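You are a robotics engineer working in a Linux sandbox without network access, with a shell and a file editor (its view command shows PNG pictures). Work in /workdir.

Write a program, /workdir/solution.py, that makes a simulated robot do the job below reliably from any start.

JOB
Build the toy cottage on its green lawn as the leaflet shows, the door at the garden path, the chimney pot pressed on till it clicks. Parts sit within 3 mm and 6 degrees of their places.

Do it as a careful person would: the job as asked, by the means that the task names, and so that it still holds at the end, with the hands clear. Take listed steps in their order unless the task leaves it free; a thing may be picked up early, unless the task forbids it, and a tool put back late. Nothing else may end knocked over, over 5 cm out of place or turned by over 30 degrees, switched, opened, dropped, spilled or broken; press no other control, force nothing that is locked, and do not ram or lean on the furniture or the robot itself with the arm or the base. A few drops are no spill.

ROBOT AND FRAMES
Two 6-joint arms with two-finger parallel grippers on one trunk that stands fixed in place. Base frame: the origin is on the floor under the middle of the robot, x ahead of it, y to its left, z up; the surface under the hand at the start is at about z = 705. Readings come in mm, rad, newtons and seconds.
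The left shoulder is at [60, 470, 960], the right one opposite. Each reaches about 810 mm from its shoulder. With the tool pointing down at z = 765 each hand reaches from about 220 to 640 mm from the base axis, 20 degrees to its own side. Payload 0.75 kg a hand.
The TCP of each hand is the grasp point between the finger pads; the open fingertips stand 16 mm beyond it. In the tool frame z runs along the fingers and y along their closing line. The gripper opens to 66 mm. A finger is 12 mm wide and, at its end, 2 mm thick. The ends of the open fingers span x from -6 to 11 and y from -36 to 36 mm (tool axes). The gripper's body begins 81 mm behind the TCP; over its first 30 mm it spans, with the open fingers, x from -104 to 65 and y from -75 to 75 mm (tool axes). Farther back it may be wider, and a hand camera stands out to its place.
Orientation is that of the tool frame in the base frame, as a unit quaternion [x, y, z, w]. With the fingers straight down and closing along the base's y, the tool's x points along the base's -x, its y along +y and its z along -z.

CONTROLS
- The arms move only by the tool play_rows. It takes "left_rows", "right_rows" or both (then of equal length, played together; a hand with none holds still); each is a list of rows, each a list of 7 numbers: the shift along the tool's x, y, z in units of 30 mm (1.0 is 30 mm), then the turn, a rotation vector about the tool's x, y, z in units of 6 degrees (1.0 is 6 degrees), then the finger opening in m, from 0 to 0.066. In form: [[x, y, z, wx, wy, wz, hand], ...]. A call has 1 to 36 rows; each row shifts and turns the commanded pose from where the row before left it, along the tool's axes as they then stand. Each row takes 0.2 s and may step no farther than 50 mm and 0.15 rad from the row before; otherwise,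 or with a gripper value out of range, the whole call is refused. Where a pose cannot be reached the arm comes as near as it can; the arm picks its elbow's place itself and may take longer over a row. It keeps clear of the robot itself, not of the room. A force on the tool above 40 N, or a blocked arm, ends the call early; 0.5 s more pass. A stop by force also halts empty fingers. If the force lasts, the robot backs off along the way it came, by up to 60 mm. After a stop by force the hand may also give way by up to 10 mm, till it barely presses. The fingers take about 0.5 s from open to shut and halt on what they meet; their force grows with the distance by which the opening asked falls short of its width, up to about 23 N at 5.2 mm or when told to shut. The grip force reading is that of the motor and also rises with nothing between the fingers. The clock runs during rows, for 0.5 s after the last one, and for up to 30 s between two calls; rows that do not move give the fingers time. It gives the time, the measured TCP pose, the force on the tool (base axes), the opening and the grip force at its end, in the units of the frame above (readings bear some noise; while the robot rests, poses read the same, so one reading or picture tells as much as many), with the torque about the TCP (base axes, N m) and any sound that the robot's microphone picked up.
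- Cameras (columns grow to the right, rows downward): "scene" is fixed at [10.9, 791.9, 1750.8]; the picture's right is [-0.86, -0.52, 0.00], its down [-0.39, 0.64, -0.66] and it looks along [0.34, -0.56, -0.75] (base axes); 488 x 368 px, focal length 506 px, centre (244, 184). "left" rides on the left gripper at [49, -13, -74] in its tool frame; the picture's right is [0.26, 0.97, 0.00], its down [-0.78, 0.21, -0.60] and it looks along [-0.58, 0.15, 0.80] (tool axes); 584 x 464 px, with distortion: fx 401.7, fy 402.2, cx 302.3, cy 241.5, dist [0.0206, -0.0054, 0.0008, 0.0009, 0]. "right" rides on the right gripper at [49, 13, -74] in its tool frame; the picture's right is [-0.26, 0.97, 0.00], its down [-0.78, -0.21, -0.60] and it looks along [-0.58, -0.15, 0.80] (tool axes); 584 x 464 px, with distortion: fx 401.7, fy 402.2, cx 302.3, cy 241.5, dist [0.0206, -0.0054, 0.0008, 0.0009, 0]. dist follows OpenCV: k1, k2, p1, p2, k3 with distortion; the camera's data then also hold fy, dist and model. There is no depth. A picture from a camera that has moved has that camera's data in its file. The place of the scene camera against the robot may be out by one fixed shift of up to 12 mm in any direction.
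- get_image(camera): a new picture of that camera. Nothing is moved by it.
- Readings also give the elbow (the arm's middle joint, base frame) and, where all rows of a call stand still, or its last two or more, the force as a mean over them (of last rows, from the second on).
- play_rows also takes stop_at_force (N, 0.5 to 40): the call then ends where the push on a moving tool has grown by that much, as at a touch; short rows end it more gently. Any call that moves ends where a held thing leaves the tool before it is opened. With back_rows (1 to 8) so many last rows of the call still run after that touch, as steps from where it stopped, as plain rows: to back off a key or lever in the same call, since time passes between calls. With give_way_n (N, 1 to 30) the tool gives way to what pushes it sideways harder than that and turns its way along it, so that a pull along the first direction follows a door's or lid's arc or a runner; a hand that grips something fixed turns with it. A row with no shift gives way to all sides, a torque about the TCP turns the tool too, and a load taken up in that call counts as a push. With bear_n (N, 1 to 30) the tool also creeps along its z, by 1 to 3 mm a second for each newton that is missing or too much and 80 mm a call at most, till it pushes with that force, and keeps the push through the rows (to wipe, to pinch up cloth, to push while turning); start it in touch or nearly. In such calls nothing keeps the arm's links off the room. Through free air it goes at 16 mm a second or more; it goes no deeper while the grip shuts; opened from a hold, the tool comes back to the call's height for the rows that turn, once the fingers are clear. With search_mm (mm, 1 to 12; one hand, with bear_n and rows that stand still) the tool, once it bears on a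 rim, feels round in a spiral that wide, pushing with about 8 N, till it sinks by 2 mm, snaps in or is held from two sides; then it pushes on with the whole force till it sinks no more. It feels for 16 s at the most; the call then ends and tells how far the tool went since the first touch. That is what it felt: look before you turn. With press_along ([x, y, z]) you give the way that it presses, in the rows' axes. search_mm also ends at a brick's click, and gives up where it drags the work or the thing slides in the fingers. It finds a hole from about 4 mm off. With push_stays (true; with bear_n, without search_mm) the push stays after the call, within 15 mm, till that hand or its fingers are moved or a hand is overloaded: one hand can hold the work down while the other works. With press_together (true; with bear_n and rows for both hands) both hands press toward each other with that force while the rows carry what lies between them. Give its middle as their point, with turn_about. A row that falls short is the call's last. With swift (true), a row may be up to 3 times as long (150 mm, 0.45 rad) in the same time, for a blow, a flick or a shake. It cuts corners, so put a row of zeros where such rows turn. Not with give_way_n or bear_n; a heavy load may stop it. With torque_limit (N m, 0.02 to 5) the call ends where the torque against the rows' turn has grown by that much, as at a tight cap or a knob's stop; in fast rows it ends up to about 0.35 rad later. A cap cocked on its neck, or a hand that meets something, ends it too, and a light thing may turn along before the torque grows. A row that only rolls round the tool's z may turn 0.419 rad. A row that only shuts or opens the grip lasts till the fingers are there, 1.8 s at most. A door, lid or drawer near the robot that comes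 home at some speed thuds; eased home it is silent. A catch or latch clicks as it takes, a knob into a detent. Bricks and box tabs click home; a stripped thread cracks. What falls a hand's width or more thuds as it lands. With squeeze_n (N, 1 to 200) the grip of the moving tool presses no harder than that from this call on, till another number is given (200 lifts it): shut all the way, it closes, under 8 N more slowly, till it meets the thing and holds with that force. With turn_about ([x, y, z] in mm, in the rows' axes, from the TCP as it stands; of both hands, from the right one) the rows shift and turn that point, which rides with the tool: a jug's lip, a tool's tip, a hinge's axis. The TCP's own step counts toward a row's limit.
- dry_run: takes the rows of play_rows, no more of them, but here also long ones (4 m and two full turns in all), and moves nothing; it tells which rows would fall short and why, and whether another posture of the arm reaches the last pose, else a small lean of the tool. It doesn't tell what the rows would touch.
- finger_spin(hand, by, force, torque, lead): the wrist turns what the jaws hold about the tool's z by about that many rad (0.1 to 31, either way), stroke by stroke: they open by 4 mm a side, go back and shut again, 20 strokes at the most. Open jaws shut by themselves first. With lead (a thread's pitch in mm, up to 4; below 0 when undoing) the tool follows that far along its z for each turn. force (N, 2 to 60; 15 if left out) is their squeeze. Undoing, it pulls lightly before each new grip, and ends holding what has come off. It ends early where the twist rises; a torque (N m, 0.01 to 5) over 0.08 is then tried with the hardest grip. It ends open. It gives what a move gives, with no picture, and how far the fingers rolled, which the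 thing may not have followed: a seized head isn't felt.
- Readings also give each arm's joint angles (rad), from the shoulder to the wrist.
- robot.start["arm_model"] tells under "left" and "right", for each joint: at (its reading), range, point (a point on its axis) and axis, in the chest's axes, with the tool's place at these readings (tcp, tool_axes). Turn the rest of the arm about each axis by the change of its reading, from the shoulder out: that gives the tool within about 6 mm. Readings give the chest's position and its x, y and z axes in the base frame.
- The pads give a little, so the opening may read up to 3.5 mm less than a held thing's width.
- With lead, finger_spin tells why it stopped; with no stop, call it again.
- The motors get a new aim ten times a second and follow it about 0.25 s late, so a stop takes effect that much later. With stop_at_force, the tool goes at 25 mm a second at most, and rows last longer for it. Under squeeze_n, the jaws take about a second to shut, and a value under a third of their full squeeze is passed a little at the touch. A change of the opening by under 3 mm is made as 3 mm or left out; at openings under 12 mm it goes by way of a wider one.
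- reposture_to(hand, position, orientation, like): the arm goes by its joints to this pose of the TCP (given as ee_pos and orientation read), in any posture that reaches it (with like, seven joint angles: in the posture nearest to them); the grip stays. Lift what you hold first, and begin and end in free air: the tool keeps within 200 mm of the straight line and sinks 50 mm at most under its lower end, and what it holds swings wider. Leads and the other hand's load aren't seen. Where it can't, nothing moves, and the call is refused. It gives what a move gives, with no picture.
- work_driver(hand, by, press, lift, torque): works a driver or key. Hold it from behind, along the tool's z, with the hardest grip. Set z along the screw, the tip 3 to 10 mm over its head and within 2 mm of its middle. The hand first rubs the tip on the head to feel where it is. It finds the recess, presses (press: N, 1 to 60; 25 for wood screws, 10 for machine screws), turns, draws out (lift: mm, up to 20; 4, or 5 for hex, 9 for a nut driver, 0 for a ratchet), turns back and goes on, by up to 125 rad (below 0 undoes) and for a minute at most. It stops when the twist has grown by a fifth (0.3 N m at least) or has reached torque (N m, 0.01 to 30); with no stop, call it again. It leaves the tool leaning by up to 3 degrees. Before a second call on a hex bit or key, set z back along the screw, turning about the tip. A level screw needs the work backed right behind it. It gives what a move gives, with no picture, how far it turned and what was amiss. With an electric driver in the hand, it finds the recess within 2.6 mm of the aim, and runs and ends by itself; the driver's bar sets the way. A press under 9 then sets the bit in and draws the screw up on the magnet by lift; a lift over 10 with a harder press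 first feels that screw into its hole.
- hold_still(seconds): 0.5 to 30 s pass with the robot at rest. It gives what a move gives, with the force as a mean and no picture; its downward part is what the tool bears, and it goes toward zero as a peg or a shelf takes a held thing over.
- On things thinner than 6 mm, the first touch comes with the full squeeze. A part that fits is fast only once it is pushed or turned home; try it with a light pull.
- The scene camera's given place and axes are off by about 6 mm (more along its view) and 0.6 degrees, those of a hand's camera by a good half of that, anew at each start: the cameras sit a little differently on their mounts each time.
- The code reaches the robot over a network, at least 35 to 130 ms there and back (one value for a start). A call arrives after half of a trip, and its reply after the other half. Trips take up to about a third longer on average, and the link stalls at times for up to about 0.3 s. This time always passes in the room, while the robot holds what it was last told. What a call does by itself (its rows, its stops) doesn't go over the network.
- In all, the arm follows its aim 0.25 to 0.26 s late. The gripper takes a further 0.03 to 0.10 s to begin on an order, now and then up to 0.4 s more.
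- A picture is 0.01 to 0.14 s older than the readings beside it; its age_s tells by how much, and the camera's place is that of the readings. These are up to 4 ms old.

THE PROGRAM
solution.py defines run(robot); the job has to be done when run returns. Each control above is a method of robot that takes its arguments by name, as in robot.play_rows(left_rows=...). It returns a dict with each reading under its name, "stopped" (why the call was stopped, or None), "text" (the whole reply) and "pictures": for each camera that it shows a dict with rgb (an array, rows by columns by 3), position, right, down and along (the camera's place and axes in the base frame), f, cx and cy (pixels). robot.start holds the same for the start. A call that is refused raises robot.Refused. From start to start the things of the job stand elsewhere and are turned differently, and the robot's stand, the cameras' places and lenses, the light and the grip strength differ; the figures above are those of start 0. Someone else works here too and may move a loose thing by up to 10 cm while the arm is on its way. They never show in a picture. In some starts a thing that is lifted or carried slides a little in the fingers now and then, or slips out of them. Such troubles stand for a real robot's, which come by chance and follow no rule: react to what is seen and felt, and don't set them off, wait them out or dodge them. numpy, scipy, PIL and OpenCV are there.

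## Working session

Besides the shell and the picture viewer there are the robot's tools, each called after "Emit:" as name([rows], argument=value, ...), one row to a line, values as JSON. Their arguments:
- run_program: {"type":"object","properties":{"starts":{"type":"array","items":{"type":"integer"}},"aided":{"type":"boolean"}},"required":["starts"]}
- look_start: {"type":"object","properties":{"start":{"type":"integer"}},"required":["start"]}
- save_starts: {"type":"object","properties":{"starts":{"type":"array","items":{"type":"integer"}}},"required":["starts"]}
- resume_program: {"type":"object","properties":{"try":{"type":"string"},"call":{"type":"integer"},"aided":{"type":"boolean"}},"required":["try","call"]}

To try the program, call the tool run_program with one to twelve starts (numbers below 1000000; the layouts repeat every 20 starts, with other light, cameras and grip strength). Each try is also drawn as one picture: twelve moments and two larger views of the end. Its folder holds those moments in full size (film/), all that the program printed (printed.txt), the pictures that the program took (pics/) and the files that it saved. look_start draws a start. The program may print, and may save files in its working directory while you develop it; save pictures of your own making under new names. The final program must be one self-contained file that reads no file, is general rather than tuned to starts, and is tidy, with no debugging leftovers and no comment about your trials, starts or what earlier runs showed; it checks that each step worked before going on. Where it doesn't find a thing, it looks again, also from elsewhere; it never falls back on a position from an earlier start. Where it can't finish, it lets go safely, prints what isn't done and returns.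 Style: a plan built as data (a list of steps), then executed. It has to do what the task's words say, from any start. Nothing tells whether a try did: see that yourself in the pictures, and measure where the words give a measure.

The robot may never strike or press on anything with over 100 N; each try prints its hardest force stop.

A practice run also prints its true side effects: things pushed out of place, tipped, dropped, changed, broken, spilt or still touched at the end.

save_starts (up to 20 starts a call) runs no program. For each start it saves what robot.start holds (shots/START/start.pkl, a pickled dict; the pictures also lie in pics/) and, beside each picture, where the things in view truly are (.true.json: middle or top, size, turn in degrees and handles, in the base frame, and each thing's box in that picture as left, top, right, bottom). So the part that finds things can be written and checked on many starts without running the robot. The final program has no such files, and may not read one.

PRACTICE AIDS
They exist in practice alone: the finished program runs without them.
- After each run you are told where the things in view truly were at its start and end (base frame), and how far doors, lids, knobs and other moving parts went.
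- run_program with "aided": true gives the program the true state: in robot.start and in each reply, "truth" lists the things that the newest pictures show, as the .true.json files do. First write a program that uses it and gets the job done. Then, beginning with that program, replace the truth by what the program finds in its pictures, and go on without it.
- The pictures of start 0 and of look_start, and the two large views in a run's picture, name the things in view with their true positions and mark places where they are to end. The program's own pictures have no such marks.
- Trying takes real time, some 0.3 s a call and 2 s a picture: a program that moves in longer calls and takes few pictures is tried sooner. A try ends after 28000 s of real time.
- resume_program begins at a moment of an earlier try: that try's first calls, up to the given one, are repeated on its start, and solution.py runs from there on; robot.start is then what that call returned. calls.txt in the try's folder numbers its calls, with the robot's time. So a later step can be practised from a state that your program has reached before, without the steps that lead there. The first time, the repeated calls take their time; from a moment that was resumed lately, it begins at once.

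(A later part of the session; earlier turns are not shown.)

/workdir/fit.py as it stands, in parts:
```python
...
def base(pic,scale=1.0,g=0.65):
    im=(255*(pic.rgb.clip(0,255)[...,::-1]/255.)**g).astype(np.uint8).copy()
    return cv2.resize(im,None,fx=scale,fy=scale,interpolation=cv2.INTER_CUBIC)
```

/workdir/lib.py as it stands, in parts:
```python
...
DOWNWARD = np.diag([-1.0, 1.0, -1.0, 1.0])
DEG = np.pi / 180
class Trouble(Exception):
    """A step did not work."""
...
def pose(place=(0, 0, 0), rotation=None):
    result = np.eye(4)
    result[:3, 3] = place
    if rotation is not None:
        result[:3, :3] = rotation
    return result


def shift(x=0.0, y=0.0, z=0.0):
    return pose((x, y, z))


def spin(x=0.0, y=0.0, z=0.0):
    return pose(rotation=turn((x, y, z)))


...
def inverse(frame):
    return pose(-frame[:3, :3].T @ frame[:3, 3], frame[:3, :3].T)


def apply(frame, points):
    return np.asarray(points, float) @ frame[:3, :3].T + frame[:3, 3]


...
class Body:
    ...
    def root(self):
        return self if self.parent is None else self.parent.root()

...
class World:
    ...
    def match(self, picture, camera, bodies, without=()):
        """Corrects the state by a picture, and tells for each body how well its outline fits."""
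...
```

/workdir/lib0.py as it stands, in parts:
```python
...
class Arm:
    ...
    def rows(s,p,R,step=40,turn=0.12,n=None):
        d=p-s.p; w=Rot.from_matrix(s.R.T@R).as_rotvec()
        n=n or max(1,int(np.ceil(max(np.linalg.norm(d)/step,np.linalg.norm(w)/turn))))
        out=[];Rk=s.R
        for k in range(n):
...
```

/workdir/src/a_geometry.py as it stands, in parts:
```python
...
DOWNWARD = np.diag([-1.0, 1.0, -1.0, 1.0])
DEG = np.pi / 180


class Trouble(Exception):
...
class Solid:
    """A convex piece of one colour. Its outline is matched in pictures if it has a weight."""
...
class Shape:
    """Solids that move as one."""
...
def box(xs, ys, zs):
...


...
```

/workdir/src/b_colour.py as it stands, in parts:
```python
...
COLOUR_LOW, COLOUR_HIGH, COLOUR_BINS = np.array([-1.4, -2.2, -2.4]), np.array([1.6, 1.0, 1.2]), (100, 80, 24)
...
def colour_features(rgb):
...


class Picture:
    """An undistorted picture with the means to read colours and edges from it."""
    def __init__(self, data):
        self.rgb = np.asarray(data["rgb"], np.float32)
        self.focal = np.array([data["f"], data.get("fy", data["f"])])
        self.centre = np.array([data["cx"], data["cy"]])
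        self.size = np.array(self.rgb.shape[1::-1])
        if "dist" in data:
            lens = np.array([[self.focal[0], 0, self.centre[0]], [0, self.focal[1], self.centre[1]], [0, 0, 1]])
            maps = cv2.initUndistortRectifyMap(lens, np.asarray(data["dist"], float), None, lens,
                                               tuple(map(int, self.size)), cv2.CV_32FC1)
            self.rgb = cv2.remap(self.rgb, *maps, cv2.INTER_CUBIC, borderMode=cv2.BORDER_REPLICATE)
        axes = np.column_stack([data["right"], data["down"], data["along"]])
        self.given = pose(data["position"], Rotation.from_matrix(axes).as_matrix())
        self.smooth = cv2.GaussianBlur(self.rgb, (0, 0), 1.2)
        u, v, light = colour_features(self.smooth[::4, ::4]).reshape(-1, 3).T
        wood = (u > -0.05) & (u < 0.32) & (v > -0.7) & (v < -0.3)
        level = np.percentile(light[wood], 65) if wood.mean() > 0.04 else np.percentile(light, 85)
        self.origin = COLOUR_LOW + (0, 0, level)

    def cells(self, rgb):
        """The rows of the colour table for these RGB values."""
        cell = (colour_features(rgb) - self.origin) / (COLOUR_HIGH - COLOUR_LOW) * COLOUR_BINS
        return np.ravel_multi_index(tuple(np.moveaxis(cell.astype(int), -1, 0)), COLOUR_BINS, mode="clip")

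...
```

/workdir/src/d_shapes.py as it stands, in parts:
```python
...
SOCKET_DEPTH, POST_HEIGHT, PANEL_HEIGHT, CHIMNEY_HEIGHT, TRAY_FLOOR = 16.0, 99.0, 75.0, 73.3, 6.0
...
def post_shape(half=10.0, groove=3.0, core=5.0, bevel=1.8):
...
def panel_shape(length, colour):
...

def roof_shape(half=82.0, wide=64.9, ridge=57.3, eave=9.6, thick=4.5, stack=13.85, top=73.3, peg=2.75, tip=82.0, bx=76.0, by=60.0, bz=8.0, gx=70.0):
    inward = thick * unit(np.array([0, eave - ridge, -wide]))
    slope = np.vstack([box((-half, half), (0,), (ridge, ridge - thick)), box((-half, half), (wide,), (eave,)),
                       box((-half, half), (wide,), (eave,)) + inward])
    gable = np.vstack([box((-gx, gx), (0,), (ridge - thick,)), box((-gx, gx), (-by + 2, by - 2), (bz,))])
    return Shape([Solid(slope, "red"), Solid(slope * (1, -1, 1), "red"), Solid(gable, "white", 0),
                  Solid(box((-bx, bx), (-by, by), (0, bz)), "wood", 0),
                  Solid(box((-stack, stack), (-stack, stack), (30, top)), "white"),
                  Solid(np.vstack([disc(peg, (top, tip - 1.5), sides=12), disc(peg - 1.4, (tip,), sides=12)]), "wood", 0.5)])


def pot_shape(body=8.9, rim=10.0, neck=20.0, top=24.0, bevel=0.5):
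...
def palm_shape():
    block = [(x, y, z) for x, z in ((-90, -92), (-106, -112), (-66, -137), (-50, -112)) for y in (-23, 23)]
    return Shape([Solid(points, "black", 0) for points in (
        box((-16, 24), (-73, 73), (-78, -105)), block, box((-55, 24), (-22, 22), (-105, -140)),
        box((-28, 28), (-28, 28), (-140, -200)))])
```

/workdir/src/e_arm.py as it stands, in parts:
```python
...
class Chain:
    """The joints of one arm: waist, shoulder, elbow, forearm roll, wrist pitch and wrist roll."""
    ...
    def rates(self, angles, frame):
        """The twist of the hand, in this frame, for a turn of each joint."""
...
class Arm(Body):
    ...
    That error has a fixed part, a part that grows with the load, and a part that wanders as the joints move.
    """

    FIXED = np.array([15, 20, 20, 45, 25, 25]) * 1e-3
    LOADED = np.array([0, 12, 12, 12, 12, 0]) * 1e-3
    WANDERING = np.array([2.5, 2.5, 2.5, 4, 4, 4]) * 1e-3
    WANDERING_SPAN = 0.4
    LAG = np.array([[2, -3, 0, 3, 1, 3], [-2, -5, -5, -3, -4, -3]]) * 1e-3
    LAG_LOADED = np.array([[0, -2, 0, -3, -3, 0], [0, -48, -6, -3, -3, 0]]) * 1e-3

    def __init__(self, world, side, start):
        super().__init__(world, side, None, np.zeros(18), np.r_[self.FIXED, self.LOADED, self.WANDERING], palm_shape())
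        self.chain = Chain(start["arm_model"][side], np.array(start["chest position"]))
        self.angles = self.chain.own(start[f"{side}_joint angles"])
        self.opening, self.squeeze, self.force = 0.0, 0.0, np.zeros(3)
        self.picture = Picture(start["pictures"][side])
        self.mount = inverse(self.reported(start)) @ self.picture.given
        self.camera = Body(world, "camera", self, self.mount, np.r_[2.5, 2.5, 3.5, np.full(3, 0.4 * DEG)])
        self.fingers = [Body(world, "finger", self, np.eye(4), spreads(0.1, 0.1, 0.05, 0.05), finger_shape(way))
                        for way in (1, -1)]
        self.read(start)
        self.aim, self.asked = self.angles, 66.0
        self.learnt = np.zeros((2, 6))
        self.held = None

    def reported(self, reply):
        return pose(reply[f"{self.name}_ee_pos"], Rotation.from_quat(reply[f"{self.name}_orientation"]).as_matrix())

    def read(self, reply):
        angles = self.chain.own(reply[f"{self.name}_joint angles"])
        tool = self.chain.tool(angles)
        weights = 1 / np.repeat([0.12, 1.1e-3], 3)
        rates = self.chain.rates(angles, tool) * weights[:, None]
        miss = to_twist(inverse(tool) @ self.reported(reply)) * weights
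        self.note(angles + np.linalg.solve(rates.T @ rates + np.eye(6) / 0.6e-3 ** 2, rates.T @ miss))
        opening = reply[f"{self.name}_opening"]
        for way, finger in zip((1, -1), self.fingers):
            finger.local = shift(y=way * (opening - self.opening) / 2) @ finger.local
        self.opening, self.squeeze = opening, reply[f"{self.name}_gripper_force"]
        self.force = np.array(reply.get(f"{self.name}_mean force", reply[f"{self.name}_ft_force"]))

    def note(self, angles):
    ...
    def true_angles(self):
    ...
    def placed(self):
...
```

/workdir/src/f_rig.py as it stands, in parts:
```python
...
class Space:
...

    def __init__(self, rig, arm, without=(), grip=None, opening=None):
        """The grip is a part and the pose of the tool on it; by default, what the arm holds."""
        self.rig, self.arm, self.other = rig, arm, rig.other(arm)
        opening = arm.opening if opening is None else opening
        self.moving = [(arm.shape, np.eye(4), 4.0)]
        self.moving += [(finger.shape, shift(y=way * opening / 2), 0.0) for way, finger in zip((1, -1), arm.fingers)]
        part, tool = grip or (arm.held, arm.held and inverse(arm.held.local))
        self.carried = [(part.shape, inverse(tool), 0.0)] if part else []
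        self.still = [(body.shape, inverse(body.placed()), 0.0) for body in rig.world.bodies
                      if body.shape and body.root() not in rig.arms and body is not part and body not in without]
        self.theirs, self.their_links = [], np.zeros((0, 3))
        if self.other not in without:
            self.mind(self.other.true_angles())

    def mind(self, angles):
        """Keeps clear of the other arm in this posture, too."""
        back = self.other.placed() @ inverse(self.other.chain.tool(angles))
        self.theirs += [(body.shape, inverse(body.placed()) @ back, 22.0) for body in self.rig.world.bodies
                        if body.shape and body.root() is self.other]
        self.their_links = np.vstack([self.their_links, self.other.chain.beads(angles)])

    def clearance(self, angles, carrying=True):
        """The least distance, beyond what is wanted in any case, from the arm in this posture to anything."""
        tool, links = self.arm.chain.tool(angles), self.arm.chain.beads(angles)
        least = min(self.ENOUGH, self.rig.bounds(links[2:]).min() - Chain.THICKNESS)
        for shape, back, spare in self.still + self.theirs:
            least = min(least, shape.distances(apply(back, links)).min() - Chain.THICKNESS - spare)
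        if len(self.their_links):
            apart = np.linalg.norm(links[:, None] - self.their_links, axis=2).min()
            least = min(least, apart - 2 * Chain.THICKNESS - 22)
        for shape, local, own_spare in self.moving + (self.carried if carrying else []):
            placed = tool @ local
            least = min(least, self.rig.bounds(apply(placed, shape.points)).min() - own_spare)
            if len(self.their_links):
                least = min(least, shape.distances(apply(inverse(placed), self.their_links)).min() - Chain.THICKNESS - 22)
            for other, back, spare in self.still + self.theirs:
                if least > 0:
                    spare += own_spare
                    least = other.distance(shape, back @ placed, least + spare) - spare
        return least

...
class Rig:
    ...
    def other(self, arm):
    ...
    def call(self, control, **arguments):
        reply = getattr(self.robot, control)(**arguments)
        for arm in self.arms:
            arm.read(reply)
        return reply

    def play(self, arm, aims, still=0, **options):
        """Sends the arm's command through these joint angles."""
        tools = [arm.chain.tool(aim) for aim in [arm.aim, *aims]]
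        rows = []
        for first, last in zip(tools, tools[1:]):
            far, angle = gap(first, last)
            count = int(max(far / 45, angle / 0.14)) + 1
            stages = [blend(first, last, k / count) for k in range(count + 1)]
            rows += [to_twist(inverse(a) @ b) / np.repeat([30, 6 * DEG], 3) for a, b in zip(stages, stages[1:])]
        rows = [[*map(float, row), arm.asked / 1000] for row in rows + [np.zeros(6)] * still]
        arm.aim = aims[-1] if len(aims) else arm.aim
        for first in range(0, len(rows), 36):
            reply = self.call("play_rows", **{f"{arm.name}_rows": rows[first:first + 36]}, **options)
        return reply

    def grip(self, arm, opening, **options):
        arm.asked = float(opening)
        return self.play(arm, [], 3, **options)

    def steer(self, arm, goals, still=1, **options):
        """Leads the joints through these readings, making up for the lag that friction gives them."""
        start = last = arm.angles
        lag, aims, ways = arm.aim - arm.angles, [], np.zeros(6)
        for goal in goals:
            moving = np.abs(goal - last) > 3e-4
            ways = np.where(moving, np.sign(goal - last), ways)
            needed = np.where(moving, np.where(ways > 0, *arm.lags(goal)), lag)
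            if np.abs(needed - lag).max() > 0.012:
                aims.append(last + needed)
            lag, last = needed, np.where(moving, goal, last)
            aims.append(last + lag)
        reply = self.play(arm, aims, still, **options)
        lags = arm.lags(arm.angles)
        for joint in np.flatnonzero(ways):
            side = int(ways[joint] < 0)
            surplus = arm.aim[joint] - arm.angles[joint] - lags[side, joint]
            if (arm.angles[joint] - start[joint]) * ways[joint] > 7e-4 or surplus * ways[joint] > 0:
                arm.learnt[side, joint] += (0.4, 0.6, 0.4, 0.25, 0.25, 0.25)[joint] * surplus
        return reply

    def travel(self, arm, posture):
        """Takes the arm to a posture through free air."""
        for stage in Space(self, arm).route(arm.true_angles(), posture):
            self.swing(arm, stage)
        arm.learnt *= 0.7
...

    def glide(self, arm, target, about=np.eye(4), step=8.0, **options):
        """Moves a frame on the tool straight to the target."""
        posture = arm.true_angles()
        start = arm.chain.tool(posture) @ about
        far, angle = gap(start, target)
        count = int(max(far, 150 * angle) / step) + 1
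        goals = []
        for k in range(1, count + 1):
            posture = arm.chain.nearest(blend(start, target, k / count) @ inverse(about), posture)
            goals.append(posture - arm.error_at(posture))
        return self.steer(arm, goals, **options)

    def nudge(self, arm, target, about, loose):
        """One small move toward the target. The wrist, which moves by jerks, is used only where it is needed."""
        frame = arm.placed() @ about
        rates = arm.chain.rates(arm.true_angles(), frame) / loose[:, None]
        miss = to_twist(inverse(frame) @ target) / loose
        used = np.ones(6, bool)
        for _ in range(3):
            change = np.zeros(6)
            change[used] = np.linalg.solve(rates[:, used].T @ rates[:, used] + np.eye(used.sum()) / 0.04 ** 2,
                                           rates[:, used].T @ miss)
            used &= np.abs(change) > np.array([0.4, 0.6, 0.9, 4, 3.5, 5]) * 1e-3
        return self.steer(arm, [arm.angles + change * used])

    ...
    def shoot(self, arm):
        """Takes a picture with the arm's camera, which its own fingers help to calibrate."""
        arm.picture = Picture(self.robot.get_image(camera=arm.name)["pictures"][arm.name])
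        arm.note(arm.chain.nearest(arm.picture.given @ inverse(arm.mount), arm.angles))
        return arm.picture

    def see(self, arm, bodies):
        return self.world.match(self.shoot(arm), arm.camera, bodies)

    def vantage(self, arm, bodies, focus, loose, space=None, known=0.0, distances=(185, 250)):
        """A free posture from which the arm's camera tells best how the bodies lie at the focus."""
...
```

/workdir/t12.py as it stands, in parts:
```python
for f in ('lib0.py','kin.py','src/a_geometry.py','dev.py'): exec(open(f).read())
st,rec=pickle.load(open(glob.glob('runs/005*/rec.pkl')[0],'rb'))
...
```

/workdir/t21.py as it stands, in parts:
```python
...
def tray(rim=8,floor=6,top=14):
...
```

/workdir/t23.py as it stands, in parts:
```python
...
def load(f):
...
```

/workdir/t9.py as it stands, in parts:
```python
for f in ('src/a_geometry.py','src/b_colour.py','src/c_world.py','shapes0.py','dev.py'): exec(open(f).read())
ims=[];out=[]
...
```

```bash
cd /workdir && ls runs; cat runs/013*/trace.txt | cut -c1-200 | head -80; cat runs/013*/calls.txt | head -20
```

```text
002_start1
003_start14
003_start4
004_start8
005_start2
006_start1
007_start1
008_start1
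009_start1
010_start1
011_start1
012_start0
012_start11
012_start13
012_start18
012_start3
012_start7
013_start1
  match d001 call 0 left finger 0.78/68 finger 0.97/75
  match d002 call 0 right finger 0.97/71 finger 1.00/68
  match d003 call 2 right roof 0.99/157 pot 0.16/6 finger 1.00/71 finger 1.00/68
roof right [ -4.2   0.   72.  180.   -0.    0. ]
  match d004 call 5 right roof 0.98/132 pot 0.19/21 finger 0.88/77 finger 0.94/77
  match d005 call 8 right roof 0.97/147 pot 0.20/21 finger 0.76/77 finger 0.85/77
  match d006 call 11 right roof 0.97/167 pot 0.17/22 finger 0.67/77 finger 0.74/77
  match d007 call 14 right roof 0.95/152 pot 0.00/2 finger 0.60/62 finger 0.61/57
held 27.4 [ -0.9  -0.3 -11.4] [ 0.07 -0.   -0.1   0.16  0.01 -0.08]
[ 0.84  0.61  2.14 -0.05 -1.46 -1.59]
  REFUSED reposture_to it found no way there; nothing moved {'hand': 'left', 'position': [401.65351757059676, 68.4924190790502, 954.2659477936081], 'like': [0.8454533847646031, 0.6034406312745072, 0.0
  REFUSED reposture_to it found no way there; nothing moved {'hand': 'left', 'position': [402.58084517236136, 69.240895872312, 954.2892093106153], 'like': [0.8454533847646031, 0.6034406312745072, 0.0,
  REFUSED reposture_to it found no way there; nothing moved {'hand': 'left', 'position': [401.65351757059676, 68.4924190790502, 954.2659477936081], 'like': [0.8454533847646031, 0.6034406312745072, 0.0
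  match d008 call 20 left roof 0.45/50 finger 0.81/68 finger 0.76/75
in hand [ 0.13  0.1  -0.01 -0.36  0.22 -0.12] 27.4
[ 0.84  0.61  2.14 -0.05 -1.46 -1.6 ]
  match d009 call 23 left roof 0.11/112 finger 0.94/68 finger 0.66/75
in hand [-0.21 -0.07 -0.06  0.47 -0.2  -0.01] 27.4
  match d010 call 26 right roof 0.97/146 pot 0.00/4 finger 0.58/65 finger 0.63/63
  match d011 call 30 right roof 0.98/120 pot 0.12/19 finger 1.00/76 finger 0.94/79
  match d012 call 33 right roof 0.99/73 pot 0.00/2 finger 0.99/71 finger 1.00/68
  match d013 call 33 right pot 0.75/23 finger 1.00/71 finger 1.00/68
   spot pot 0.49 [ 342. -428.  720.] [ 0. -0. -1.] 173 0.67
  match d014 call 33 right pot 0.67/12 finger 1.00/71 finger 1.00/68
   spot pot 0.46 [ 343. -428.  720.] [-0. -0.  1.] -1 0.54
  match d015 call 33 right pot 0.94/17 finger 1.00/71 finger 1.00/68
   spot pot 0.43 [ 346. -429.  717.] [ 0.98 -0.2   0.05] -11 0.81
  match d016 call 33 right pot 0.92/17 finger 1.00/71 finger 1.00/68
   spot pot 0.43 [ 346. -429.  717.] [-0.98  0.2   0.05] 168 0.79
  match d017 call 33 right pot 0.70/17 finger 1.00/71 finger 1.00/68
   spot pot 0.42 [ 345. -427.  718.] [-0.99 -0.1   0.05] -174 0.60
  match d018 call 33 right pot 0.83/17 finger 1.00/71 finger 1.00/68
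   spot pot 0.42 [ 346. -428.  717.] [1.   0.01 0.05] 1 0.71
  match d019 call 35 right roof 1.00/11 pot 0.00/3 finger 0.99/71 finger 0.97/68
  match d020 call 35 right pot 0.91/45 finger 0.99/71 finger 0.97/68
   spot pot 0.53 [ 346. -429.  715.] [ 0.98 -0.18  0.05] -10 0.86
  match d021 call 35 right pot 0.66/44 finger 0.99/71 finger 0.97/68
   spot pot 0.53 [ 345. -429.  715.] [-0.97  0.23  0.04] 166 0.62
  match d022 call 35 right pot 0.36/33 finger 0.99/71 finger 0.97/68
   spot pot 0.50 [ 343. -428.  719.] [ 0.01 -0.01 -1.  ] -178 0.33
  match d023 call 35 right pot 0.33/24 finger 0.99/71 finger 0.97/68
   spot pot 0.49 [ 348. -428.  720.] [-0.  0. -1.] -176 0.30
  match d024 call 35 right pot 0.37/38 finger 0.99/71 finger 0.97/68
   spot pot 0.46 [ 344. -427.  718.] [-0.  0.  1.] -7 0.35
pot right [-10.1    0.    18.05   0.   100.     0.  ]
  match d025 call 38 right pot 0.86/45 finger 0.93/76 finger 1.00/80
  match d026 call 40 right pot 0.89/54 finger 0.89/76 finger 0.80/80
  match d027 call 45 right pot 0.84/67 finger 0.96/76 finger 0.78/80
  match d028 call 48 right pot 0.91/52 finger 0.97/57 finger 0.85/66
held 17.3 [ 4.2 -0.2 -8.3] [ 0.77  0.29 -0.03  0.3   1.95 -0.6 ]
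  REFUSED reposture_to it found no way there; nothing moved {'hand': 'right', 'position': [299.0613631912537, -277.1561917121569, 900.7430839867077], 'like': [0.2549718612171925, 0.6422518544332994, 0
  match d029 call 52 right pot 0.74/52 finger 0.00/57 finger 0.00/66
  match d030 call 54 right roof 0.32/22 pot 0.76/52 finger 0.00/57 finger 0.00/65
  match d031 call 57 right roof 0.25/24 pot 0.74/52 finger 0.00/57 finger 0.00/65
20 [ 0.68 -0.51 -0.37  0.04 -0.21 -0.16] [1.32 0.52 0.28 0.67 1.23 1.85]
  match d032 call 58 right roof 0.29/24 pot 0.76/52 finger 0.00/57 finger 0.00/65
  match d033 call 60 right roof 0.30/46 pot 0.76/51 finger 0.00/57 finger 0.00/65
  match d034 call 62 right roof 0.17/46 pot 0.76/51 finger 0.00/57 finger 0.00/65
11 [-0.03 -0.76 -0.58  0.04  0.11  0.09] [0.85 0.32 0.23 0.59 1.   1.85]
8 [-0.44 -0.33  8.33 -0.27  0.34  0.23] [-10.3  -3.6   7.4] 17.3 [] ['stopped', 'text', 'clock', 'left_ee_pos', 'left_orientation', 'left_ft_force', 'left_moment', 'left_opening', 'left_gripper_force'
6 [-0.09 -0.2   6.72 -0.05  0.05 -0.04] [-3.4 -1.1  7.5] 17.3 [] ['stopped', 'text', 'clock', 'left_ee_pos', 'left_orientation', 'left_ft_force', 'left_moment', 'left_opening', 'left_gripper_force', '
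4 [-1.05  0.14  6.    0.08  0.05 -0.02] [-10.8  -3.6  11.3] 17.3 [] ['stopped', 'text', 'clock', 'left_ee_pos', 'left_orientation', 'left_ft_force', 'left_moment', 'left_opening', 'left_gripper_force'
2 [-1.07  0.02  5.85  0.07  0.06  0.  ] [-8.5 -4.9 16.2] 17.3 [] ['stopped', 'text', 'clock', 'left_ee_pos', 'left_orientation', 'left_ft_force', 'left_moment', 'left_opening', 'left_gripper_force', '
0 [-0.    0.73 -0.27 -0.12 -0.37  0.18] [-8.6 -4.  13.1] 16.9 [] ['stopped', 'text', 'clock', 'left_ee_pos', 'left_orientation', 'left_ft_force', 'left_moment', 'left_opening', 'left_gripper_force', '
-2 [-0.02  0.53 -0.25  0.07 -0.43  0.03] [-3.7 -4.8 13.3] 16.9 [] ['stopped', 'text', 'clock', 'left_ee_pos', 'left_orientation', 'left_ft_force', 'left_moment', 'left_opening', 'left_gripper_force', 
  call 75 play_rows stopped None ['heard: snap']
-4 [ 0.09  0.53 -1.68 -0.05 -0.46  0.22] [-6.8 -5.5 17.4] 16.9 [] ['stopped', 'text', 'clock', 'left_ee_pos', 'left_orientation', 'left_ft_force', 'left_moment', 'left_opening', 'left_gripper_force', 
-7 [ 0.03  0.5  -1.75 -0.05 -0.45  0.21] [-6.  -6.8 21.6] 16.9 [] ['stopped', 'text', 'clock', 'left_ee_pos', 'left_orientation', 'left_ft_force', 'left_moment', 'left_opening', 'left_gripper_force', 
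-10 [ 0.41  0.53 -6.31 -0.34 -0.61  0.16] [-9.1 -6.8 22.9] 16.9 [] ['stopped', 'text', 'clock', 'left_ee_pos', 'left_orientation', 'left_ft_force', 'left_moment', 'left_opening', 'left_gripper_force',
  match d035 call 78 right roof 0.58/115 pot 0.52/24 finger 0.00/47 finger 0.00/64
  match d036 call 81 right pot 0.19/32 finger 0.00/74 finger 0.00/80
pot [-0.39  0.27 -4.62  1.38  0.84  0.34]
  match d037 call 85 right roof 0.97/97 pot 0.89/18 finger 0.00/24 finger 0.54/36
  match d038 call 87 right roof 0.96/102 pot 0.89/16 finger 0.00/24 finger 0.38/36
bear 8 [-6.7   7.63 -0.94 -1.95 -1.38  0.25] [0.39 1.02 8.33] 
bear 15 [-6.74  7.62 -0.82 -2.02 -1.43  0.27] [-1.52 -0.89 19.07] 
bear 22 [-7.42  8.52 -0.71 -2.31 -1.64  0.29] [-3.82 -2.83 26.38] 
  call 92 play_rows stopped stopped in row 5 (right hand): the force on the tool passed its limit at 40 N (the readings are from after the stop); the commanded pose is now the measured one ['stops so 
bear 30 [-9.17 10.83 -1.76 -3.1  -2.03  0.33] [-6.64 -5.32 31.62] 
  call 93 play_rows stopped None ['stops so far: 1, the hardest at 40 N']
1 2.5 s reposture_to
2 2.6 s get_image
3 4.2 s play_rows
4 6.1 s reposture_to
5 6.2 s get_image
6 8.1 s play_rows
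7 9.2 s play_rows
8 9.3 s get_image
9 11.0 s play_rows
10 12.0 s play_rows
11 12.1 s get_image
12 13.6 s play_rows
13 16.0 s play_rows
14 16.1 s get_image
15 18.2 s reposture_to
16 20.8 s reposture_to
17 22.6 s reposture_to
18 23.9 s reposture_to
19 25.1 s reposture_to
20 25.2 s get_image
```

```bash
cd /workdir && mkdir -p old && cp -r src old/src_a && python3 - <<'EOF'
import re
def sub(path, a, b, n=1):
    s=open(path).read(); assert a in s, (path,a); open(path,'w').write(s.replace(a,b,n))
sub('src/b_colour.py','''        u, v, light = colour_features(self.smooth[::4, ::4]).reshape(-1, 3).T
        wood = (u > -0.05) & (u < 0.32) & (v > -0.7) & (v < -0.3)
        level = np.percentile(light[wood], 65) if wood.mean() > 0.04 else np.percentile(light, 85)
        self.origin = COLOUR_LOW + (0, 0, level)

    def cells(self, rgb):
        """The rows of the colour table for these RGB values."""
        cell = (colour_features(rgb) - self.origin) / (COLOUR_HIGH - COLOUR_LOW) * COLOUR_BINS
''','''        self.cast = np.array([0.0, 0.0, 4.6])

    def wood_cast(self):
        """How the features of the table's wood differ from their usual values, if the picture shows enough of it."""
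        features = colour_features(self.smooth[::6, ::6])
        rays = self.rays(6 * np.indices(features.shape[:2])[::-1].transpose(1, 2, 0)) @ self.given[:3, :3].T
        ground = self.given[:3, 3] + rays * (TABLE - self.given[2, 3]) / np.minimum(rays[..., 2:], -1e-3)
        wood = features[(np.abs(ground[..., :2] - (480, 0)) < (220, 560)).all(-1)
                        & (np.abs(features[..., :2] - (0.13, -0.525)) < (0.23, 0.325)).all(-1)]
        if len(wood) < 400:
            return None
        return np.median(wood[wood[:, 2] > np.percentile(wood[:, 2], 90) - 0.7], 0) - (0.12, -0.43, -0.05)

    def cells(self, rgb):
        """The rows of the colour table for these RGB values."""
        cell = (colour_features(rgb) - self.cast - COLOUR_LOW) / (COLOUR_HIGH - COLOUR_LOW) * COLOUR_BINS
''')
sub('src/a_geometry.py','DEG = np.pi / 180\n','DEG = np.pi / 180\nTABLE = 705.0\n')
sub('src/e_arm.py','''        self.picture = Picture(start["pictures"][side])
''','''        self.casts = []
        self.picture = self.develop(start["pictures"][side])
''')
sub('src/e_arm.py','''    def reported(self, reply):''','''    def develop(self, data):
        """Makes a picture ready. The first few ones tell the camera's colour cast and brightness."""
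        picture = Picture(data)
        cast = picture.wood_cast() if len(self.casts) < 5 else None
        if cast is not None:
            self.casts.append(cast)
        if self.casts:
            picture.cast = np.median(self.casts, 0)
        return picture

    def reported(self, reply):''')
sub('src/d_shapes.py','''        box((-28, 28), (-28, 28), (-140, -200)))])''','''        box((-28, 28), (-28, 28), (-140, -200)))])


def camera_shape():
    return Shape([Solid(box((-32, 32), (-16, 16), (-30, -1)), "black", 0)])''')
sub('src/d_shapes.py','bx=76.0, by=60.0','bx=78.5, by=60.5')
EOF
grep -n "self.table\|rig.table" src/*.py; ls runs/013_start1/pics | head -50; cat runs/013_start1/printed.txt | head
```

```text
src/f_rig.py:97:        self.table, self.back = 705.0, 480.0
src/f_rig.py:106:        behind = np.maximum(0.92 * (self.back - x) + 0.38 * (z - self.table), z - self.table - 290)
src/f_rig.py:107:        return np.minimum.reduce([z - self.table, behind, np.maximum(x - 125, z - 1010)])
src/h_job.py:64:                 for find in search.places(figure, thing.colour, shift(z=rig.table) @ rest, turns,
src/h_job.py:88:        lookouts = [np.array([x, y, self.rig.table]) for x in (300, 450) for y in range(-480, 481, 160)]
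src/h_job.py:90:        for point in [np.r_[hint[:2], self.rig.table]] + sorted(lookouts, key=lambda p: np.linalg.norm(p[:2] - hint[:2])):
000_left.json
000_left.png
000_right.json
000_right.png
000_scene.json
000_scene.png
002_right.json
002_right.png
006_right.json
006_right.png
009_right.json
009_right.png
013_right.json
013_right.png
016_right.json
016_right.png
027_left.json
027_left.png
030_left.json
030_left.png
034_right.json
034_right.png
039_right.json
039_right.png
043_right.json
043_right.png
045_right.json
045_right.png
049_right.json
049_right.png
051_right.json
051_right.png
057_right.json
057_right.png
061_right.json
061_right.png
067_right.json
067_right.png
069_right.json
069_right.png
072_right.json
072_right.png
073_right.json
073_right.png
076_right.json
076_right.png
078_right.json
078_right.png
097_right.json
097_right.png
```

```bash
cd /workdir && ls runs/013_start1/ runs/013_start1/film; python3 -c "
import pickle
s=pickle.load(open('shots/0/start.pkl','rb')); print(list(s)); print(s['text'][:1500])"
```

```text
runs/013_start1/:
calls.txt
d001.jpg
d002.jpg
d003.jpg
d004.jpg
d005.jpg
d006.jpg
d007.jpg
d008.jpg
d009.jpg
d010.jpg
d011.jpg
d012.jpg
d013.jpg
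d014.jpg
d015.jpg
d016.jpg
d017.jpg
d018.jpg
d019.jpg
d020.jpg
d021.jpg
d022.jpg
d023.jpg
d024.jpg
d025.jpg
d026.jpg
d027.jpg
d028.jpg
d029.jpg
d030.jpg
d031.jpg
d032.jpg
d033.jpg
d034.jpg
d035.jpg
d036.jpg
d037.jpg
d038.jpg
d039.jpg
d040.jpg
d041.jpg
d042.jpg
film
film.png
pics
printed.txt
solution.py
steer.pkl
trace.txt

runs/013_start1/film:
00_0s.png
01_12s.png
02_24s.png
03_38s.png
04_50s.png
05_62s.png
06_79s.png
07_90s.png
08_101s.png
09_114s.png
10_128s.png
11_139s.png
['stopped', 'text', 'clock', 'left_ee_pos', 'left_orientation', 'left_ft_force', 'left_moment', 'left_opening', 'left_gripper_force', 'left_joint angles', 'left_elbow', 'right_ee_pos', 'right_orientation', 'right_ft_force', 'right_moment', 'right_opening', 'right_gripper_force', 'right_joint angles', 'right_elbow', 'chest position', 'chest axes', 'pictures', 'arm_model']
clock: 0.0
left_ee_pos: [349.6, 229.3, 1042.7]
left_orientation: [0.001, 1.0, 0.003, -0.004]
left_ft_force: [-0.1, 0.4, 0.5]
left_moment: [0.05, 0.01, 0.02]
left_opening: 65.9
left_gripper_force: 0.0
left_joint angles: [0.693, 0.063, 0.0, 1.552, 0.002, 1.536, 0.691]
left_elbow: [121.0, 419.9, 1256.0]
right_ee_pos: [343.7, -83.4, 1012.8]
right_orientation: [-0.001, 1.0, -0.006, -0.003]
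right_ft_force: [0.2, 0.2, -0.1]
right_moment: [-0.04, 0.04, -0.01]
right_opening: 65.9
right_gripper_force: 0.1
right_joint angles: [0.939, 0.443, 0.0, 1.105, -0.002, 1.607, 0.935]
right_elbow: [168.0, -323.1, 1205.0]
chest position: [0.0, -0.0, 960.1]
chest axes: [[1.0, -0.0002, 0.0], [0.0002, 1.0, 0.0], [0.0, 0.0, 1.0]]
```

```bash
cd /workdir && python3 - <<'EOF'
def sub(path, a, b, n=1):
    s=open(path).read(); assert a in s, (path,a); open(path,'w').write(s.replace(a,b,n))
sub('src/d_shapes.py','''


def camera_shape():
    return Shape([Solid(box((-32, 32), (-16, 16), (-30, -1)), "black", 0)])''','')
sub('src/d_shapes.py','box((-28, 28), (-28, 28), (-140, -200)))])','box((-28, 28), (-28, 28), (-140, -200)), box((24, 66), (-35, 35), (-66, -111)))])')
sub('src/b_colour.py','self.cast','self.tint',9)
sub('src/b_colour.py','wood_cast','wood_tint')
s=open('src/e_arm.py').read()
s=s.replace('self.casts','self.tints').replace('cast = picture.wood_cast()','tint = picture.wood_tint()').replace('if cast is not','if tint is not').replace('append(cast)','append(tint)').replace('picture.cast','picture.tint')
open('src/e_arm.py','w').write(s)
sub('src/e_arm.py','''        self.force = np.array(reply.get(f"{self.name}_mean force", reply[f"{self.name}_ft_force"]))
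''','''        self.force = np.array(reply[f"{self.name}_ft_force"])
''')
sub('src/e_arm.py','''    LAG_LOADED = np.array([[0, -2, 0, -3, -3, 0], [0, -48, -6, -3, -3, 0]]) * 1e-3
''','''    LAG_LOADED = np.array([[0, -2, 0, -3, -3, 0], [0, -48, -6, -3, -3, 0]]) * 1e-3
    COMPLIANCE = np.array([4.5, 3.5, 2.5, 6, 4, 6]) * 1e-6
''')
s=open('src/f_rig.py').read()
s=s.replace('self.table, self.back = 705.0, 480.0','self.back = 480.0').replace('self.table','TABLE')
open('src/f_rig.py','w').write(s)
sub('src/f_rig.py','''        for arm in self.arms:
            arm.read(reply)
        return reply
''','''        for arm in self.arms:
            arm.read(reply)
        self.heard += str(reply.get("heard") or "")
        return reply
''')
sub('src/f_rig.py','''            reply = self.call("play_rows", **{f"{arm.name}_rows": rows[first:first + 36]}, **options)
        return reply

    def grip(self, arm, opening, **options):
        arm.asked = float(opening)
        return self.play(arm, [], 3, **options)

    def steer(self, arm, goals, still=1, **options):
''','''            stopped = self.call("play_rows", **{f"{arm.name}_rows": rows[first:first + 36]})["stopped"]
            if stopped:
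                arm.aim = arm.angles
                raise Trouble(f"the {arm.name} arm was {stopped}")

    def grip(self, arm, opening):
        arm.asked = float(opening)
        self.play(arm, [], 3)

    def steer(self, arm, goals, free=True):
''')
sub('src/f_rig.py','def play(self, arm, aims, still=0, **options):','def play(self, arm, aims, still):')
sub('src/f_rig.py','''        reply = self.play(arm, aims, still, **options)
        lags = arm.lags(arm.angles)
        for joint in np.flatnonzero(ways):''','''        self.play(arm, aims, 1)
        lags = arm.lags(arm.angles)
        for joint in np.flatnonzero(ways * free):''')
sub('src/f_rig.py','''* surplus
        return reply
''','''* surplus

    def bear(self, arm, newtons):
        """Adds about so much to the force with which the tool pushes straight down."""
        levers = arm.chain.rates(arm.true_angles(), pose(arm.placed()[:3, 3]))[2]
        self.play(arm, [arm.aim - newtons * levers * arm.COMPLIANCE], 2)
''')
sub('src/f_rig.py','def glide(self, arm, target, about=np.eye(4), step=8.0, **options):','def glide(self, arm, target, about=np.eye(4), step=8.0, free=True):')
sub('src/f_rig.py','return self.steer(arm, goals, **options)','self.steer(arm, goals, free)')
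sub('src/f_rig.py','return self.steer(arm, [arm.angles + change * used])','self.steer(arm, [arm.angles + change * used])')
sub('src/f_rig.py','arm.picture = Picture(self.robot','arm.picture = arm.develop(self.robot')
sub('src/f_rig.py','''    def see(self, arm, bodies):
        return self.world.match(self.shoot(arm), arm.camera, bodies)

''','')
# space: adjustable distance from the other arm
sub('src/f_rig.py','def __init__(self, rig, arm, without=(), grip=None, opening=None):','def __init__(self, rig, arm, without=(), grip=None, opening=None, apart=22.0):')
sub('src/f_rig.py','self.rig, self.arm, self.other = rig, arm, rig.other(arm)','self.rig, self.arm, self.other, self.apart = rig, arm, rig.other(arm), apart')
sub('src/f_rig.py','@ back, 22.0) for body in self.rig.world.bodies\n                        if body.shape and body.root() is self.other]','@ back, self.apart) for body in self.rig.world.bodies\n                        if body.shape and body.root() is self.other and body not in self.without]')
sub('src/f_rig.py','''        self.theirs, self.their_links = [], np.zeros((0, 3))''','''        self.without, self.theirs, self.their_links = without, [], np.zeros((0, 3))''')
sub('src/f_rig.py','2 * Chain.THICKNESS - 22','2 * Chain.THICKNESS - self.apart')
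sub('src/f_rig.py','Chain.THICKNESS - 22)','Chain.THICKNESS - self.apart)')
EOF
cat > src/g_parts.py <<'EOF'


# ---------------------------------------------------------------- the things of the job

Grasp = namedtuple("Grasp", "tool cost")
NOWHERE = shift(z=-1000)


def grasp(point, way, tilt, depth, cost=0.0):
    """The tool on a part: over the point, turned and leaning by these degrees, the fingertips that far beyond it."""
    tool = shift(*point) @ spin(z=way * DEG) @ DOWNWARD @ spin(y=tilt * DEG) @ shift(-4.2, 0, depth - 16)
    return Grasp(tool, cost + (tilt / 40) ** 2 * (1.0 if tilt > 0 else 1.3))


class Thing(Body):
    """Something to be found: by its colour, in one of the ways that it can rest on the table or a tray."""

    def __init__(self, world, name, shape, colour, rests, unsure=3.0):
        """A rest is a pose over the table and how often it repeats in a turn; its height is unsure by so much."""
        super().__init__(world, name, None, NOWHERE, np.zeros(6), shape)
        self.colour, self.rests, self.unsure = colour, rests, unsure

    def middle(self):
        return apply(self.placed(), self.shape.middle)

    def family(self):
        """The thing and all that rides on it."""
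        return [self] + [member for body in self.world.bodies if body.parent is self for member in body.family()]

    def figure(self):
        """The shape that the thing shows, with all that rides on it."""
        back = inverse(self.placed())
        return Shape([Solid(apply(back @ member.placed(), solid.points), solid.colour)
                      for member in self.family() for solid in member.shape.solids if solid.weight])

    def look_alikes(self, placed):
        """The poses in which the thing would look much as in this one: end for end, if it is small."""
        middle = pose(apply(placed, self.shape.middle))
        return [middle @ spin(z=np.pi) @ inverse(middle) @ placed] if self.shape.radius < 30 and abs(placed[2, 2]) < 0.5 else []

    def upright(self):
        """A frame on the thing, at its middle, with the axes of the base."""
        return inverse(self.placed()) @ pose(self.middle())


class Part(Thing):
    """A piece of the cottage, with the ways to hold it and the turns that leave it the same."""

    def __init__(self, world, name, shape, colour, rests, width, grasps, turns, entry):
        """The width is what the fingers span; the entry is how far over its seat the part first meets anything."""
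        super().__init__(world, name, shape, colour, [(shift(z=TRAY_FLOOR / 2) @ rest, n) for rest, n in rests])
        self.width, self.grasps, self.entry = width, grasps, entry
        self.twins = [spin(z=2 * np.pi * k / turns) for k in range(turns)]


def make_post(world):
    grasps = [grasp((0, 0, 85), way, tilt, 8) for way in range(0, 360, 90) for tilt in range(-56, 81, 8)]
    rests = [(np.eye(4), 4), (shift(z=10) @ spin(y=90 * DEG), 2)]
    return Part(world, "post", post_shape(), "brown", rests, 20.0, grasps, 4, SOCKET_DEPTH)


def make_panel(world, length, colour):
    grasps = [grasp((along, 0, 67), way, tilt, 7, abs(along) / 40) for way in (0, 180) for tilt in range(-56, 65, 8)
              for along in (-24, -16, -8, 0, 8, 16, 24)]
    rests = [(np.eye(4), 2), (shift(z=2.5) @ spin(x=90 * DEG), 1)]
    return Part(world, f"{colour} panel", panel_shape(length, colour), colour, rests, 5.0, grasps, 2,
                POST_HEIGHT - SOCKET_DEPTH)


def make_roof(world):
    grasps = [grasp((0, 0, 66 if way % 180 else 62), way, tilt, 6, 0.4 * bool(way % 180))
              for way in range(0, 360, 90) for tilt in range(-56, 57, 8)]
    return Part(world, "roof", roof_shape(), "red", [(np.eye(4), 2)], 27.7, grasps, 2, 8.0)


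def make_pot(world):
    grasps = [Grasp(grasp((0, 0, 12), way, tilt, 5).tool, 0.3 * (tilt < 0))
              for way in range(0, 360, 15) for tilt in range(-90, 91, 10)]
    rests = [(np.eye(4), 24), (shift(z=8.9) @ spin(y=87 * DEG), 1), (shift(z=24) @ spin(y=np.pi), 24)]
    return Part(world, "pot", pot_shape(), "orange", rests, 17.8, grasps, 24, 8.7)
EOF
git -C /workdir status 2>/dev/null | head -1; sed -n 1,60p src/f_rig.py
```

```text
# ---------------------------------------------------------------- room to move

class Space:
    """The room that one arm has while everything else stands still."""

    ENOUGH = 30.0

    def __init__(self, rig, arm, without=(), grip=None, opening=None, apart=22.0):
        """The grip is a part and the pose of the tool on it; by default, what the arm holds."""
        self.rig, self.arm, self.other, self.apart = rig, arm, rig.other(arm), apart
        opening = arm.opening if opening is None else opening
        self.moving = [(arm.shape, np.eye(4), 4.0)]
        self.moving += [(finger.shape, shift(y=way * opening / 2), 0.0) for way, finger in zip((1, -1), arm.fingers)]
        part, tool = grip or (arm.held, arm.held and inverse(arm.held.local))
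        self.carried = [(part.shape, inverse(tool), 0.0)] if part else []
        self.still = [(body.shape, inverse(body.placed()), 0.0) for body in rig.world.bodies
                      if body.shape and body.root() not in rig.arms and body is not part and body not in without]
        self.without, self.theirs, self.their_links = without, [], np.zeros((0, 3))
        if self.other not in without:
            self.mind(self.other.true_angles())

    def mind(self, angles):
        """Keeps clear of the other arm in this posture, too."""
        back = self.other.placed() @ inverse(self.other.chain.tool(angles))
        self.theirs += [(body.shape, inverse(body.placed()) @ back, self.apart) for body in self.rig.world.bodies
                        if body.shape and body.root() is self.other and body not in self.without]
        self.their_links = np.vstack([self.their_links, self.other.chain.beads(angles)])

    def clearance(self, angles, carrying=True):
        """The least distance, beyond what is wanted in any case, from the arm in this posture to anything."""
        tool, links = self.arm.chain.tool(angles), self.arm.chain.beads(angles)
        least = min(self.ENOUGH, self.rig.bounds(links[2:]).min() - Chain.THICKNESS)
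        for shape, back, spare in self.still + self.theirs:
            least = min(least, shape.distances(apply(back, links)).min() - Chain.THICKNESS - spare)
        if len(self.their_links):
            apart = np.linalg.norm(links[:, None] - self.their_links, axis=2).min()
            least = min(least, apart - 2 * Chain.THICKNESS - self.apart)
        for shape, local, own_spare in self.moving + (self.carried if carrying else []):
            placed = tool @ local
            least = min(least, self.rig.bounds(apply(placed, shape.points)).min() - own_spare)
            if len(self.their_links):
                least = min(least, shape.distances(apply(inverse(placed), self.their_links)).min() - Chain.THICKNESS - self.apart)
            for other, back, spare in self.still + self.theirs:
                if least > 0:
                    spare += own_spare
                    least = other.distance(shape, back @ placed, least + spare) - spare
        return least

    def passable(self, first, last, margins):
        """Whether the joints can go evenly from one posture to the other, with the margins at its ends."""
        count = int(np.abs(last - first) @ (650, 650, 500, 300, 300, 120) / 30) + 2
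        shares = np.arange(1, count) / count
        for share in shares[np.argsort(np.abs(shares - 0.5) % 0.25)]:
            needed = min(18.0, margins[0] + 6 * share * count - 6, margins[1] + 6 * (1 - share) * count - 6)
            if self.clearance(first + share * (last - first)) < needed:
                return False
        return True
```

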